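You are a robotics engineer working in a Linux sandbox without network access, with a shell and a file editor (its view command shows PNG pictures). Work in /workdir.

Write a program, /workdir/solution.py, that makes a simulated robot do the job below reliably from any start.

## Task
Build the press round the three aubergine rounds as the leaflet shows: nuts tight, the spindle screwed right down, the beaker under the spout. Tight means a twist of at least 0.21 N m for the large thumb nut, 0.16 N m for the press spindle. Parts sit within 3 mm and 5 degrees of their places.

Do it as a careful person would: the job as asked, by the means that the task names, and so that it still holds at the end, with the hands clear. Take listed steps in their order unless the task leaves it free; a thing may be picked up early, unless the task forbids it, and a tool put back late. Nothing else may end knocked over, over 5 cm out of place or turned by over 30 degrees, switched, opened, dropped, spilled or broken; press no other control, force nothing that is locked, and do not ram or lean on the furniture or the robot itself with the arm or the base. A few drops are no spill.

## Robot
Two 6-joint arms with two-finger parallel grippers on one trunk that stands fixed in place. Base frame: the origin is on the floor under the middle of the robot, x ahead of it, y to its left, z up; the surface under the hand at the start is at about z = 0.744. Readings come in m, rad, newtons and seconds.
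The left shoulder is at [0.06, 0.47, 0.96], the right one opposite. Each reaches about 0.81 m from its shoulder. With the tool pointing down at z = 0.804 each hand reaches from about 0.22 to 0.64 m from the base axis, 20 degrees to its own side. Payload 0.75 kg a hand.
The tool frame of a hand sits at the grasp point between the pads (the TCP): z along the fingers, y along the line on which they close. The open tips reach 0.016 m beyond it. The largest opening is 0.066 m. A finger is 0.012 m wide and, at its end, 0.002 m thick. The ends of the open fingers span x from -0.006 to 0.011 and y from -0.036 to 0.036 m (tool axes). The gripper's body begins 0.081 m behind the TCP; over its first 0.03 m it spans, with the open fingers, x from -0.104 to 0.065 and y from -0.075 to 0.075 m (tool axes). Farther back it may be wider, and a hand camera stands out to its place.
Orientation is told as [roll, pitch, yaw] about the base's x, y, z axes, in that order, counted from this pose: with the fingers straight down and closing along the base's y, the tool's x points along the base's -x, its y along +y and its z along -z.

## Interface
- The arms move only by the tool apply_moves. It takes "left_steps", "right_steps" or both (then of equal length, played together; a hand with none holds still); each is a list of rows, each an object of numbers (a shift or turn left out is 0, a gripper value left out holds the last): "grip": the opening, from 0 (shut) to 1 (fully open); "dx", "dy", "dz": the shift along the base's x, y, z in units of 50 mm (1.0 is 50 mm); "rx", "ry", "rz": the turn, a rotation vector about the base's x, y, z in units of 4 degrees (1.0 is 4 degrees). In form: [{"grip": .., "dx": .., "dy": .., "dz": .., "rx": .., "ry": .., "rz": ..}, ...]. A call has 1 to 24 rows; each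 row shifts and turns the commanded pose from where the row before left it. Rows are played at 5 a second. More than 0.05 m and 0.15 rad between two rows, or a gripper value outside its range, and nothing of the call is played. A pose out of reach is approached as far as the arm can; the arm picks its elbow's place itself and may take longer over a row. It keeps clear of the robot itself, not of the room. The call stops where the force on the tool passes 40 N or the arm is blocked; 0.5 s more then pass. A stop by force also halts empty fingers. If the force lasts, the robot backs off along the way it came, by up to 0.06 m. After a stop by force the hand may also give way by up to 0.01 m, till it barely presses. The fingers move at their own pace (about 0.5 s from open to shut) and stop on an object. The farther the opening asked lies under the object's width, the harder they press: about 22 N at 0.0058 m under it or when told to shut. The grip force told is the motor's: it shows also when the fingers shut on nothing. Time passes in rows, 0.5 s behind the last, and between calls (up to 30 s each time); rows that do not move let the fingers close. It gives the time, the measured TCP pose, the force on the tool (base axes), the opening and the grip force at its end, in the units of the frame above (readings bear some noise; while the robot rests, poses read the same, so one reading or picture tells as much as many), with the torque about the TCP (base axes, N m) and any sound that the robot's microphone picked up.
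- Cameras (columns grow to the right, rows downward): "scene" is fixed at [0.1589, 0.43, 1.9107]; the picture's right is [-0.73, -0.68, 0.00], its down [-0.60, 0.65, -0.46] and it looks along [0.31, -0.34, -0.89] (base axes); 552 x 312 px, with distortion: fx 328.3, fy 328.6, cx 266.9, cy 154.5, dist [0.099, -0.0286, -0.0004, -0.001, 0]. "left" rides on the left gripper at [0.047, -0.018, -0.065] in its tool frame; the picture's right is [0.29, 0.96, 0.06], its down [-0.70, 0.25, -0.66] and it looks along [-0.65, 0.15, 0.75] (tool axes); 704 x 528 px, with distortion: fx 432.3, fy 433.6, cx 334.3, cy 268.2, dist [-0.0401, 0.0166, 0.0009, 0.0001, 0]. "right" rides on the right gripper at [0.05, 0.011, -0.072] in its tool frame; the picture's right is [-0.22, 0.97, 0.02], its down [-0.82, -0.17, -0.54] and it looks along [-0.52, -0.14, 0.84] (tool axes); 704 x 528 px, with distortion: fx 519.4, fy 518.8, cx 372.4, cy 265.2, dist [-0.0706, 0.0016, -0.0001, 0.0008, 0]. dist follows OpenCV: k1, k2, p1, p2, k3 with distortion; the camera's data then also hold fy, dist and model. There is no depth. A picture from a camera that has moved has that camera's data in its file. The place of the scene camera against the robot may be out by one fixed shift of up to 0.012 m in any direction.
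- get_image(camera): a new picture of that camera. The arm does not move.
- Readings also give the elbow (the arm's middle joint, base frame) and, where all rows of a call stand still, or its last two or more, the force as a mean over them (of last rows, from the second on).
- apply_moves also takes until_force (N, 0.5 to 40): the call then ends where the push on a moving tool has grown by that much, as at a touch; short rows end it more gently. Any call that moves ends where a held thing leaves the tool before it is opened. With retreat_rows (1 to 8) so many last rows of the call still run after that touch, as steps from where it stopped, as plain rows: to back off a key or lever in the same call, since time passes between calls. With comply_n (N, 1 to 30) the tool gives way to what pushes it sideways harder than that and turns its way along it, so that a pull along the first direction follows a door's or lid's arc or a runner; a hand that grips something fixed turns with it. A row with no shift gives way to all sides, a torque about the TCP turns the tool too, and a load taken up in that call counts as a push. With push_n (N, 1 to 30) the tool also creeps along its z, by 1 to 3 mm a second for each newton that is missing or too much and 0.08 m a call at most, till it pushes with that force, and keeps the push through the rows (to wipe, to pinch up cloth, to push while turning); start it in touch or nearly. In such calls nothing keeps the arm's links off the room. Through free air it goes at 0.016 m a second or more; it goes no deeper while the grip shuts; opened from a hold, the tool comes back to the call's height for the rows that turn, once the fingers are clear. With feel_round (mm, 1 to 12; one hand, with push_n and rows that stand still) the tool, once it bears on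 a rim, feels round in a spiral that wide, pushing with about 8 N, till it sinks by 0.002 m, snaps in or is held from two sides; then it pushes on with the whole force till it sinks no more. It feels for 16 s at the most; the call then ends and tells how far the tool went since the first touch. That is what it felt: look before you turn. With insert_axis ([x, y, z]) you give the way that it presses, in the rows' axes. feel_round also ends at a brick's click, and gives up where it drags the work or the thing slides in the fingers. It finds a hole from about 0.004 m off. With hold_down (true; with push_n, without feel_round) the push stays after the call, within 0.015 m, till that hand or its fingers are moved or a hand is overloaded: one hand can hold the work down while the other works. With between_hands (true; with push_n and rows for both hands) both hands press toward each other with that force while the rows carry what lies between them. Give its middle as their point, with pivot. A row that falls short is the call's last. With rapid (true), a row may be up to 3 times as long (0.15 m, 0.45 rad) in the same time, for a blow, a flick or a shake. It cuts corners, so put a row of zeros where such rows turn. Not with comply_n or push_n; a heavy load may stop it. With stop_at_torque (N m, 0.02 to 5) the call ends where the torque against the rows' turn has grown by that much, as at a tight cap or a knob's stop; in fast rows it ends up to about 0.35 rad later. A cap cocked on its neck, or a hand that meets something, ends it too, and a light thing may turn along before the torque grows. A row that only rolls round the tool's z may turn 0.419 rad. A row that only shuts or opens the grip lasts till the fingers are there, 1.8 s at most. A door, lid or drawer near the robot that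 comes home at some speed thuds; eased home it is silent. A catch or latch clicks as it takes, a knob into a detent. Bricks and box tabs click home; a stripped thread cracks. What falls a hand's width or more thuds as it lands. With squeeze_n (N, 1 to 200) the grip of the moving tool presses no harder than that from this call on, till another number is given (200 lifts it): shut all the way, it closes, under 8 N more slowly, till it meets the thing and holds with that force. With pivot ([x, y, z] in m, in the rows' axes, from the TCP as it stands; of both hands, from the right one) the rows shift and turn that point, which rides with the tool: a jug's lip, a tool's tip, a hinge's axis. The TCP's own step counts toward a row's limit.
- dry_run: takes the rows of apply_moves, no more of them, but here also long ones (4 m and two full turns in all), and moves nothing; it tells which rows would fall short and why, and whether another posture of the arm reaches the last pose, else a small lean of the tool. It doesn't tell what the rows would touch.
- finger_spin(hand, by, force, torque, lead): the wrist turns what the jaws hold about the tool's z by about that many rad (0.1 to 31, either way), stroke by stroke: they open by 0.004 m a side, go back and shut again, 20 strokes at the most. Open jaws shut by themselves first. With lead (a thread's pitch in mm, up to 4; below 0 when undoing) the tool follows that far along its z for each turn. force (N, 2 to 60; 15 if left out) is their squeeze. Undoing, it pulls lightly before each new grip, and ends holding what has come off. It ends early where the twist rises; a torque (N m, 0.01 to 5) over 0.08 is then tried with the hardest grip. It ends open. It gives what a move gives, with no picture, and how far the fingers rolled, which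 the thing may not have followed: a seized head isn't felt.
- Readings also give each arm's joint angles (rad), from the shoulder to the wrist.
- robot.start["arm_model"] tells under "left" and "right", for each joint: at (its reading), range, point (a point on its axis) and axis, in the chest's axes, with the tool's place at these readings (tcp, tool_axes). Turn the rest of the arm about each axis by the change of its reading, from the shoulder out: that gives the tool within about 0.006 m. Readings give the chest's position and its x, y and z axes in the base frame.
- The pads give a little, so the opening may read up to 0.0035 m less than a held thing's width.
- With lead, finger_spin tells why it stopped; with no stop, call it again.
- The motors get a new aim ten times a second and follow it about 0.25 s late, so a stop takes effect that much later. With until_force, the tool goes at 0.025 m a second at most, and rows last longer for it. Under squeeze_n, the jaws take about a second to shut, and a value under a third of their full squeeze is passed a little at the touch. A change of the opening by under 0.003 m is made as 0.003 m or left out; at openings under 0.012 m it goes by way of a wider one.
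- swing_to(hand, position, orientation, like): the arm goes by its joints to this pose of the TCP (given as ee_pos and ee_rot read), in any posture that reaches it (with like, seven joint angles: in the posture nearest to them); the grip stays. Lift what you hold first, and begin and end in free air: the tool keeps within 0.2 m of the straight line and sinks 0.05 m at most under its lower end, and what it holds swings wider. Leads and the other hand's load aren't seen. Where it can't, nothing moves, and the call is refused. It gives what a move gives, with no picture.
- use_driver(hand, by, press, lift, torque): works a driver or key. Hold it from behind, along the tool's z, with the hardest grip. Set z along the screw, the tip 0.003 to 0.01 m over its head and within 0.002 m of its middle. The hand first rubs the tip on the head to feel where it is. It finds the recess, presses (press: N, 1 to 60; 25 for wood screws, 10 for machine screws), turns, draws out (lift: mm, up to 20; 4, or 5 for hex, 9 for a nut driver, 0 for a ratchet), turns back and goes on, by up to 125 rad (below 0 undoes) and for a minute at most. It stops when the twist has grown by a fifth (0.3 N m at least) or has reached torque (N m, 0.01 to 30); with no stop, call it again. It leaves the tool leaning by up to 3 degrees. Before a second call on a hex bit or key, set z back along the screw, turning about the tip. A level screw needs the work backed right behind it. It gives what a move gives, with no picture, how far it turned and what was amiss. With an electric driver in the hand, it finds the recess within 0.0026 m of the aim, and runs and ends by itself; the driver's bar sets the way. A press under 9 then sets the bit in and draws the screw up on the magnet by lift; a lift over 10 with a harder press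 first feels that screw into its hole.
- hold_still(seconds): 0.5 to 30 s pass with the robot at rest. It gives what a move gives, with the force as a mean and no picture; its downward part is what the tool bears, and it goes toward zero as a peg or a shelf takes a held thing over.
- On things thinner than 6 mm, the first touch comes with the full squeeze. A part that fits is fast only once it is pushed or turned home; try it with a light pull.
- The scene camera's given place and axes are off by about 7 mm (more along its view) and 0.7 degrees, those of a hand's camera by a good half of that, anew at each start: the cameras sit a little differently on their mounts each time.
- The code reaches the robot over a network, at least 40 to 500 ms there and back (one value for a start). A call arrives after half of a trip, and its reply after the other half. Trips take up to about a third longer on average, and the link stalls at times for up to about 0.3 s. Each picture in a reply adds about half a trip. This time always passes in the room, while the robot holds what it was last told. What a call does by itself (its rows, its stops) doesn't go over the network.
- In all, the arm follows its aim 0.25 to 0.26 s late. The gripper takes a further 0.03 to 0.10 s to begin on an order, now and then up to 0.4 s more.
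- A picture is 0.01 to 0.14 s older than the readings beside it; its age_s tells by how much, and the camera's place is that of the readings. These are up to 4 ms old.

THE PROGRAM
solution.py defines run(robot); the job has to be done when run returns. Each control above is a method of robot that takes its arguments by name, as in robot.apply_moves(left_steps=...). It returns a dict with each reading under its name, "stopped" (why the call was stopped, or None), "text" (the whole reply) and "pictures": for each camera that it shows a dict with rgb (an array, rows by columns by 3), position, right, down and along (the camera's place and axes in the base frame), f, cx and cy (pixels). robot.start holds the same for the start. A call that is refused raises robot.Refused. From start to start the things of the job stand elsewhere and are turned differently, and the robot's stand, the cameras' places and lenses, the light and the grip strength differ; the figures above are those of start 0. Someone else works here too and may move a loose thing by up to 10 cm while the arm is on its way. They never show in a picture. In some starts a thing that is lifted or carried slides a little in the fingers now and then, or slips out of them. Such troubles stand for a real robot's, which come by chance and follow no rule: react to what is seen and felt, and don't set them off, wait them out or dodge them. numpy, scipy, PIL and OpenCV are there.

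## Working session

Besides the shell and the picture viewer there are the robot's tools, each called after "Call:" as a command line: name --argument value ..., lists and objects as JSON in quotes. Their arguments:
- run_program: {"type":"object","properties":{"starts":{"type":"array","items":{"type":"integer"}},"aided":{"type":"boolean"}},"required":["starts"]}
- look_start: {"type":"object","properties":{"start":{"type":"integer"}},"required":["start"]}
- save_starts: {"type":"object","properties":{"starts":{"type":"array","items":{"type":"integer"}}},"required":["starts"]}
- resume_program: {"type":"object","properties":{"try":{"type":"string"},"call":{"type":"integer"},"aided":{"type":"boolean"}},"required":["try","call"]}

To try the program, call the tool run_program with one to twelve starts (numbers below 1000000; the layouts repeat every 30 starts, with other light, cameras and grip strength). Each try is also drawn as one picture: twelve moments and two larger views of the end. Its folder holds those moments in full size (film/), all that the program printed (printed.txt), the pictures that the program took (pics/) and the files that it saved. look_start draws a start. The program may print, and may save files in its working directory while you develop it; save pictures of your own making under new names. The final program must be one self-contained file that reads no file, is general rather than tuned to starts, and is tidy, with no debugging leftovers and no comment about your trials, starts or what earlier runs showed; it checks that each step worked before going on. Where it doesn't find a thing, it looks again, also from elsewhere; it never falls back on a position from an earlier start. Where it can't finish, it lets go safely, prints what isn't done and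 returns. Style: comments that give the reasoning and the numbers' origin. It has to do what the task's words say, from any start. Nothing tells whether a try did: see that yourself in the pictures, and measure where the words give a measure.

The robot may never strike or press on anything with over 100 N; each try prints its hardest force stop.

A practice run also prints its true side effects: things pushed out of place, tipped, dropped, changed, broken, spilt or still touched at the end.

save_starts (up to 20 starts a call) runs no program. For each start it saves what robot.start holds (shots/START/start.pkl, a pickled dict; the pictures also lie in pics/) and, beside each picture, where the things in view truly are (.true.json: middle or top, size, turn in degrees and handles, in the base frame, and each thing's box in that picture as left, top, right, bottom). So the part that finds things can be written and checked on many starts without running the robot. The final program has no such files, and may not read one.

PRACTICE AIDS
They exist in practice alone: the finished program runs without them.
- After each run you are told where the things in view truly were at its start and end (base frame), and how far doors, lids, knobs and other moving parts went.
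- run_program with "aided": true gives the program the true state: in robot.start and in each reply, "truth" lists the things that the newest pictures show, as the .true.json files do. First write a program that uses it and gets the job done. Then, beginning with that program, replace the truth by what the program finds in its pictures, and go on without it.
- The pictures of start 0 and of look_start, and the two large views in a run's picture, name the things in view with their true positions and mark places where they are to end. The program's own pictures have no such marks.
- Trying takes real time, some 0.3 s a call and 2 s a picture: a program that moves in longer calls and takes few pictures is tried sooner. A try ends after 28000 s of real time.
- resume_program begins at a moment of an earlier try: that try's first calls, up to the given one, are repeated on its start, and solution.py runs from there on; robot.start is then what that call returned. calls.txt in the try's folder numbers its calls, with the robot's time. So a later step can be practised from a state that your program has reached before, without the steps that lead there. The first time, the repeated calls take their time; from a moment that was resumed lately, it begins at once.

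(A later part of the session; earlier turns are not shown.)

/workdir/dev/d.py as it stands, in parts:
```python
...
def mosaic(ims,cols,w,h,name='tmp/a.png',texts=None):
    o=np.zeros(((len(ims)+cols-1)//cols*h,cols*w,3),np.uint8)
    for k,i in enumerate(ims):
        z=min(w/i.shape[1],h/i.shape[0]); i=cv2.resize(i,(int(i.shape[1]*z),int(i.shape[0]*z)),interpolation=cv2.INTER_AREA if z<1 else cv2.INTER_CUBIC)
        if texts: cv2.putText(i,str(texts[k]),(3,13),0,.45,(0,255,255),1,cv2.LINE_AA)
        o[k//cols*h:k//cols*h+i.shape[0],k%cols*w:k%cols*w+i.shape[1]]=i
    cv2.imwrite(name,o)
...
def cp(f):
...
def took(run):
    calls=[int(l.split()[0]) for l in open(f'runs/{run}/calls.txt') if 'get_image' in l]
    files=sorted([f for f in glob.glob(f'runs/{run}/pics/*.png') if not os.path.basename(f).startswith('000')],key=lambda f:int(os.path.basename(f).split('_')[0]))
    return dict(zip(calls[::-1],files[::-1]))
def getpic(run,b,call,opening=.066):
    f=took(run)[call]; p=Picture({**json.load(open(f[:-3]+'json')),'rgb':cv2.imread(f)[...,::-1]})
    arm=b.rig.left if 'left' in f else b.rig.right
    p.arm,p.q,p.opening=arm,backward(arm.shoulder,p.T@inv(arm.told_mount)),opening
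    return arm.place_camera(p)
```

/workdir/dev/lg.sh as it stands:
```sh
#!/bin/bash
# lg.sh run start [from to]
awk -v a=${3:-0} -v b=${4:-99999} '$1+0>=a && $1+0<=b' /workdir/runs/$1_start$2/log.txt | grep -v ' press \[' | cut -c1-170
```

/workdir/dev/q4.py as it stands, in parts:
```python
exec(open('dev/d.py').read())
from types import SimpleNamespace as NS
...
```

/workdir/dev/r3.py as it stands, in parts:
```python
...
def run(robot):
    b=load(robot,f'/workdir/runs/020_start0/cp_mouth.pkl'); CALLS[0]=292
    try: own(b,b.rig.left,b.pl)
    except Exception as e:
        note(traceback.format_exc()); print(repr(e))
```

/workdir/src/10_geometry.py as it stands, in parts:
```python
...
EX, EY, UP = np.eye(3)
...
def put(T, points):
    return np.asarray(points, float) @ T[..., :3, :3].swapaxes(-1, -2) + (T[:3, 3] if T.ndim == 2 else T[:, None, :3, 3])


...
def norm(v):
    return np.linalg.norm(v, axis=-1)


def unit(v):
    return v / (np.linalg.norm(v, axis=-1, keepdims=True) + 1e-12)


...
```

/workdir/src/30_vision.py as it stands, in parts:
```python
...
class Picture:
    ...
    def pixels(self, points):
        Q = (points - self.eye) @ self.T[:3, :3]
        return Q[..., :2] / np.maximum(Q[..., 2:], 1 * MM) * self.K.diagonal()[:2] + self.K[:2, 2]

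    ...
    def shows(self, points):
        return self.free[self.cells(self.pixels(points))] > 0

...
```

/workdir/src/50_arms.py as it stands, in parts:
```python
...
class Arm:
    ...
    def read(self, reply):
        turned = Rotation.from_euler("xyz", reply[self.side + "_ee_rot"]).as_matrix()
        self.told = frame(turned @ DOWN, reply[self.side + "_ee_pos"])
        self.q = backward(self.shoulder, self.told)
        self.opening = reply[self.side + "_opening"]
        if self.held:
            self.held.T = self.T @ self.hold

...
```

```bash
cd /workdir && dev/lg.sh 023 0 | sed -E 's/ +/ /g'
```

```text
296 499s free 30 [ 0.07 -0.06 2.08 -1.6 -2.3 2.82] [ 9.7 -13.2 1.1] [0.36 0.16 0.16] 38.200 0.100 
297 500s free 15 [ 0.2 0.44 1.37 -1.27 -3.11 1.32] [ 10.8 -10.8 1.1] [0.33 0.21 0.08] 38.200 0.100 
298 501s free 0 [ 0.52 0.55 0.34 2.46 -1.95 2.51] [ 8.3 -7.4 -1.1] [0.2 0.06 0.02] 38.200 0.100 
299 503s free -15 [ 0.57 -0.58 -0.8 -5.12 -0.12 0.12] [-10.2 7.2 -2. ] [-0.09 -0.26 0.07] 38.200 0.000 
300 504s free -30 [-0.03 0.37 -0.74 6.15 -2.52 1.72] [-11. 7. -1.8] [-0.09 -0.33 0.13] 38.200 0.000 
301 505s free -45 [ 0.41 -0.01 -1. -0.06 1.13 2.3 ] [-13. 7. -3.4] [-0.09 -0.36 0.18] 38.200 0.000 
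303 508s back 45 [-0.89 0.01 -0.3 1.74 -0.07 -1.92] [-7.5 10.4 -2.5] [-0.28 -0.01 -0.1 ] 38.200 0.100 0.55 z=0.81 yaw=8 
305 515s turned 30 [-0.64 0.13 -0.31 3.33 2.49 -2.17] [ 7.2 -10.7 0.8] [0.56 0.15 0.2 ] 27.100 22.100 
306 520s turned 15 [-0.61 0.42 -0.31 3.73 1.97 -6.77] [ 7.8 -10.3 0.2] [0.53 0.26 0.09] 27.100 21.700 
307 525s turned 0 [-0.4 0.73 -0.45 4.84 2.74 -0.58] [ 6.6 -5.9 -0.6] [0.23 0.15 0.01] 27.100 22.300 
308 530s turned -15 [-0.06 0.92 -0.51 2.7 0.21 -0.91] [-14. 10.3 -0.4] [ 0.02 -0.34 0.1 ] 27.100 22.000 
309 535s turned -30 [-0.03 1.16 -0.32 0.96 -2.91 -0.76] [-12.2 8.3 0.2] [ 0.04 -0.24 0.15] 27.100 22.300 
310 540s turned -45 [ 0.69 1.09 -0.61 2.75 -3.35 -4.23] [-14.6 8.9 0.3] [-0.1 -0.36 0.17] 27.100 21.900 
313 545s back 45 [ 0.13 -0.08 0.69 -2.79 -5. -10.42] [-8.5 11.6 -3.8] [-0.26 -0.07 -0.14] 38.200 0.100 0.60 z=0.54 yaw=7 
316 554s turned 30 [ 0.39 -0.15 1.08 -1.72 -5.46 -5.59] [ 10.3 -12.9 0.7] [0.5 0.2 0.17] 27.100 22.000 0.47 z=0.51 yaw=0 
318 561s turned 15 [0.68 0.02 0.98 2.35 2.92 3.18] [ 8.9 -9.3 -0.7] [0.35 0.05 0.1 ] 27.100 22.700 0.55 z=0.38 yaw=6 
320 567s turned 0 [ 0.41 -0.16 0.84 2.14 1.32 3.93] [10.1 -9.5 0.7] [0.29 0.27 0.05] 27.100 21.700 0.60 z=0.43 yaw=-2 
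322 572s turned -15 [ 0.44 0.32 0.9 -0.87 -1.72 -2.94] [-10.9 5.5 0.4] [ 0.02 -0.3 0.13] 27.100 22.300 0.62 z=0.41 yaw=6 
324 579s turned -30 [ 0.47 -0.04 0.98 -1.38 -1.68 0.19] [-12.7 8.8 -0.7] [-0.2 -0.48 0.14] 27.100 21.700 0.68 z=0.41 yaw=-5 
326 585s turned -45 [ 0.7 -0.01 1. -2.12 -1.44 1.75] [-12.9 8.2 0. ] [-0.17 -0.44 0.22] 27.100 21.900 0.69 z=0.44 yaw=5 
329 591s back 45 [-0.38 -0.19 0.2 -2.59 -0.99 -1.45] [-7.3 10.4 -2.9] [-0.29 -0.07 -0.13] 38.200 0.100 0.61 z=0.42 yaw=7 
332 599s turned 30 [ 0.08 0.05 -0.02 0.57 -0.89 -1.12] [ 8.2 -12.6 1. ] [0.55 0.17 0.19] 27.100 21.900 0.50 z=0.28 yaw=-12 
334 605s turned 15 [ 0.29 0.12 -0.11 2.8 3.75 -2.82] [ 10.5 -11.8 0.3] [0.5 0.26 0.12] 27.100 21.500 0.55 z=0.18 yaw=4 
336 612s turned 0 [ 0.13 0.24 -0.16 0.94 -3.35 -2.46] [ 6.2 -8.2 -2.9] [ 0.12 -0.22 0.04] 27.100 22.300 0.60 z=0.15 yaw=-5 
338 618s turned -15 [ 0.45 0.12 0.01 0.83 -0.79 -6.96] [-12.2 9.1 0.1] [-0.01 -0.61 0.08] 27.100 22.100 0.60 z=0.23 yaw=5 
340 624s turned -30 [ 0.47 0.46 -0.19 1.94 0.85 -9.88] [-12.6 7.8 -0.1] [-0.02 -0.6 0.12] 27.100 22.000 0.69 z=0.21 yaw=-6 
342 630s turned -45 [ 0.79 0.79 -0.08 0.03 7.19 3.71] [-13.2 6.8 -0.1] [ 0.05 -0.56 0.36] 27.100 22.000 0.66 z=0.16 yaw=4 
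345 637s back 45 [0.8 0.1 0.01 0.06 2. 3.99] [-8. 11.1 -2.9] [-0.28 -0.08 -0.15] 38.200 0.000 0.59 z=0.16 yaw=8 
348 645s turned 30 [ 0.77 0.04 -0.21 -11.11 4.5 19.3 ] [ 10.7 -13.8 0. ] [0.34 0.11 0.52] 27.600 21.900 0.54 z=0.28 yaw=0 
350 651s turned 15 [ 0.79 -0.17 -0.12 -2.73 6.02 11.71] [ 10.6 -11.8 -0.4] [0.44 0.21 0.3 ] 29.200 22.300 0.55 z=0.27 yaw=-3 
352 657s turned 0 [ 0.92 -0.15 -0.06 1.28 -0.7 3.5 ] [ 12.2 -10.9 -0.1] [0.38 0.25 0.03] 28.500 22.200 0.59 z=0.27 yaw=-2 
354 664s turned -15 [ 0.65 -0.08 -0.09 -7.37 10.42 17.02] [-8.9 5.7 0.9] [-0.06 -0.29 0.51] 27.600 22.100 0.58 z=0.40 yaw=-3 
356 670s turned -30 [ 0.57 0.76 -0.3 -3.83 8.43 10.16] [-12.4 7.4 -0.4] [-0.04 -0.42 0.36] 29.200 22.100 0.68 z=0.44 yaw=-3 
358 676s turned -45 [ 0.79 0.29 -0.1 2.99 2.81 2.22] [-9.8 6.2 0.3] [ 0.01 -0.24 0.16] 28.500 22.500 0.69 z=0.41 yaw=-4 
```

```bash
cd /workdir; cat runs/0*/log.txt | grep -E "STOP|SOUND|SHORT" | cut -d' ' -f3- | sed -E 's/[0-9.]+/N/g' | sort | uniq -c | cut -c1-260; ls runs/023_start0/film; python -c "
import cv2
i=cv2.imread('runs/023_start0/film.png'); print(i.shape); h=i.shape[0]; cv2.imwrite('tmp/a.png',i[int(h*.55):])"
```

```text
      2 SHORT ['left hand out of reach, approached as far as the arm canrow N (row N: the arm would meet the other arm; short by N m and N rad)'] 
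      1 STOP stopped in row N (left hand): the arm was blocked; the commanded pose is now the measured one 
      3 STOP stopped in row N (left hand): the force on the tool passed its limit at N N (the readings are from after the stop) (hand on the other arm); the commanded pose is now the measured one 
      1 STOP stopped in row N (left hand): the force on the tool passed its limit at N N (the readings are from after the stop); the commanded pose is now the measured one 
      1 STOP stopped in row N (left hand): the held thing left the tool; the commanded pose is now the measured one 
      4 STOP stopped in row N (right hand): the arm was blocked (hand on the other arm); the commanded pose is now the measured one 
      1 STOP stopped in row N (right hand): the arm was blocked; the commanded pose is now the measured one 
      1 STOP stopped in row N (right hand): the force on the tool passed its limit at N N (the readings are from after the stop) (hand on the other arm); the commanded pose is now the measured one 
      6 STOP stopped in row N (right hand): the force on the tool passed its limit at N N (the readings are from after the stop); the commanded pose is now the measured one 
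      2 STOP stopped in row N (right hand): the held thing left the tool; the commanded pose is now the measured one 
00_298s.png
01_314s.png
02_351s.png
03_371s.png
04_391s.png
05_412s.png
06_457s.png
07_484s.png
08_509s.png
09_536s.png
10_596s.png
11_609s.png
(1000, 1280, 3)
```

View /workdir/tmp/a.png

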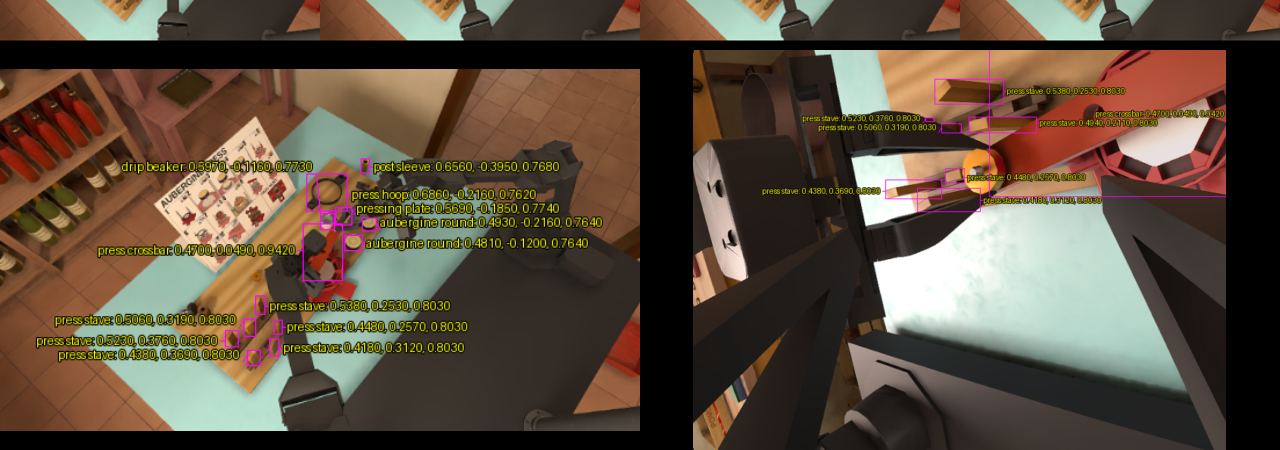

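```bash
cd /workdir && cat > dev/leaf.py <<'P'
exec(open('dev/d.py').read())
o=np.array([215,0,-12.]); e=unit(np.array([110,0,317.])); L=[]
for run,c in (('020_start0','survey'),('020_start22','survey'),('020_start3','survey')):
    b=cp(run+'/'+c); mm=b.press.shape.mm
    v,y=np.mgrid[130:-5:-.25,130:-130:-.25]; G=put(b.board.T,(o+v[...,None]*e+y[...,None]*EY)*mm); mid=G[300,400]
    for k,f in took(run).items():
        if 'scene' in f: continue
        p=getpic(run,b,k)
        if p.shows(G[200:450:20,250:550:20]).mean()>.9: L.append((norm(p.eye-mid)/p.K[0,0]*1000,run,k,cv2.remap(p.rgb[...,::-1],np.float32(p.pixels(G)),None,cv2.INTER_CUBIC)))
L.sort(key=lambda a:a[0]); print([a[:3] for a in L[:12]])
seen=[];[seen.append(a) for a in L if all(abs(a[0]-b[0])>.003 for b in seen)]
mosaic([a[3] for a in seen[:4]],2,740,385)
P
python dev/leaf.py
```

```text
[(np.float64(0.7662637338325782), '020_start0', 131), (np.float64(0.8590870944651531), '020_start0', 58), (np.float64(0.9144511801667305), '020_start0', 45), (np.float64(0.9150328851134608), '020_start3', 46), (np.float64(0.9455296239433952), '020_start22', 25), (np.float64(0.9644447313990756), '020_start3', 24), (np.float64(0.9679575763569048), '020_start22', 88), (np.float64(0.9875938667741351), '020_start0', 24), (np.float64(0.9962280068748568), '020_start3', 30), (np.float64(1.005736493498765), '020_start0', 87), (np.float64(1.0107938908968093), '020_start0', 30), (np.float64(1.0173350507854013), '020_start22', 29)]
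```

View /workdir/tmp/a.png

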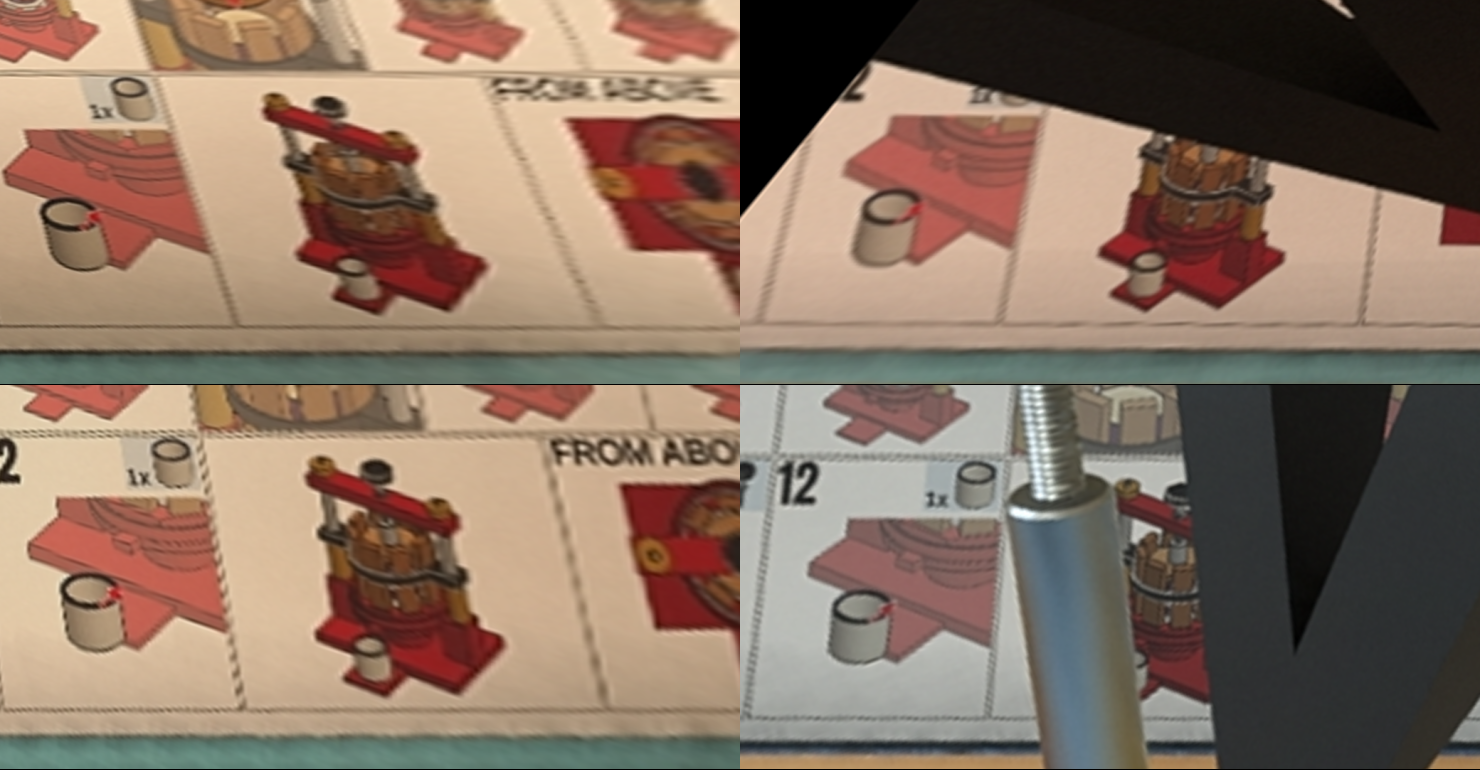

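```bash
cd /workdir && sed -i 's/np.mgrid\[130:-5:-.25,130:-130:-.25\]/np.mgrid[125:5:-.15,-55:-205:-.15]/; s/G\[200:450:20,250:550:20\]).mean()>.9/G[200:700:20,200:800:20]).mean()>.99/; s/2,740,385/2,700,560/' dev/leaf.py && python dev/leaf.py
```

```text
[(np.float64(0.9933775054373813), '020_start3', 28), (np.float64(0.9985617540046497), '020_start3', 35), (np.float64(1.0148611743456972), '020_start22', 36), (np.float64(1.0214911408060343), '020_start0', 28), (np.float64(1.037575948046686), '020_start0', 34), (np.float64(1.0389230372822416), '020_start0', 26), (np.float64(1.042013584151309), '020_start3', 26), (np.float64(1.05340195405296), '020_start0', 131), (np.float64(1.0725671283634703), '020_start3', 22), (np.float64(1.1104419937249976), '020_start22', 144), (np.float64(1.1308175094411335), '020_start0', 45), (np.float64(1.1413493382230906), '020_start0', 113)]
```

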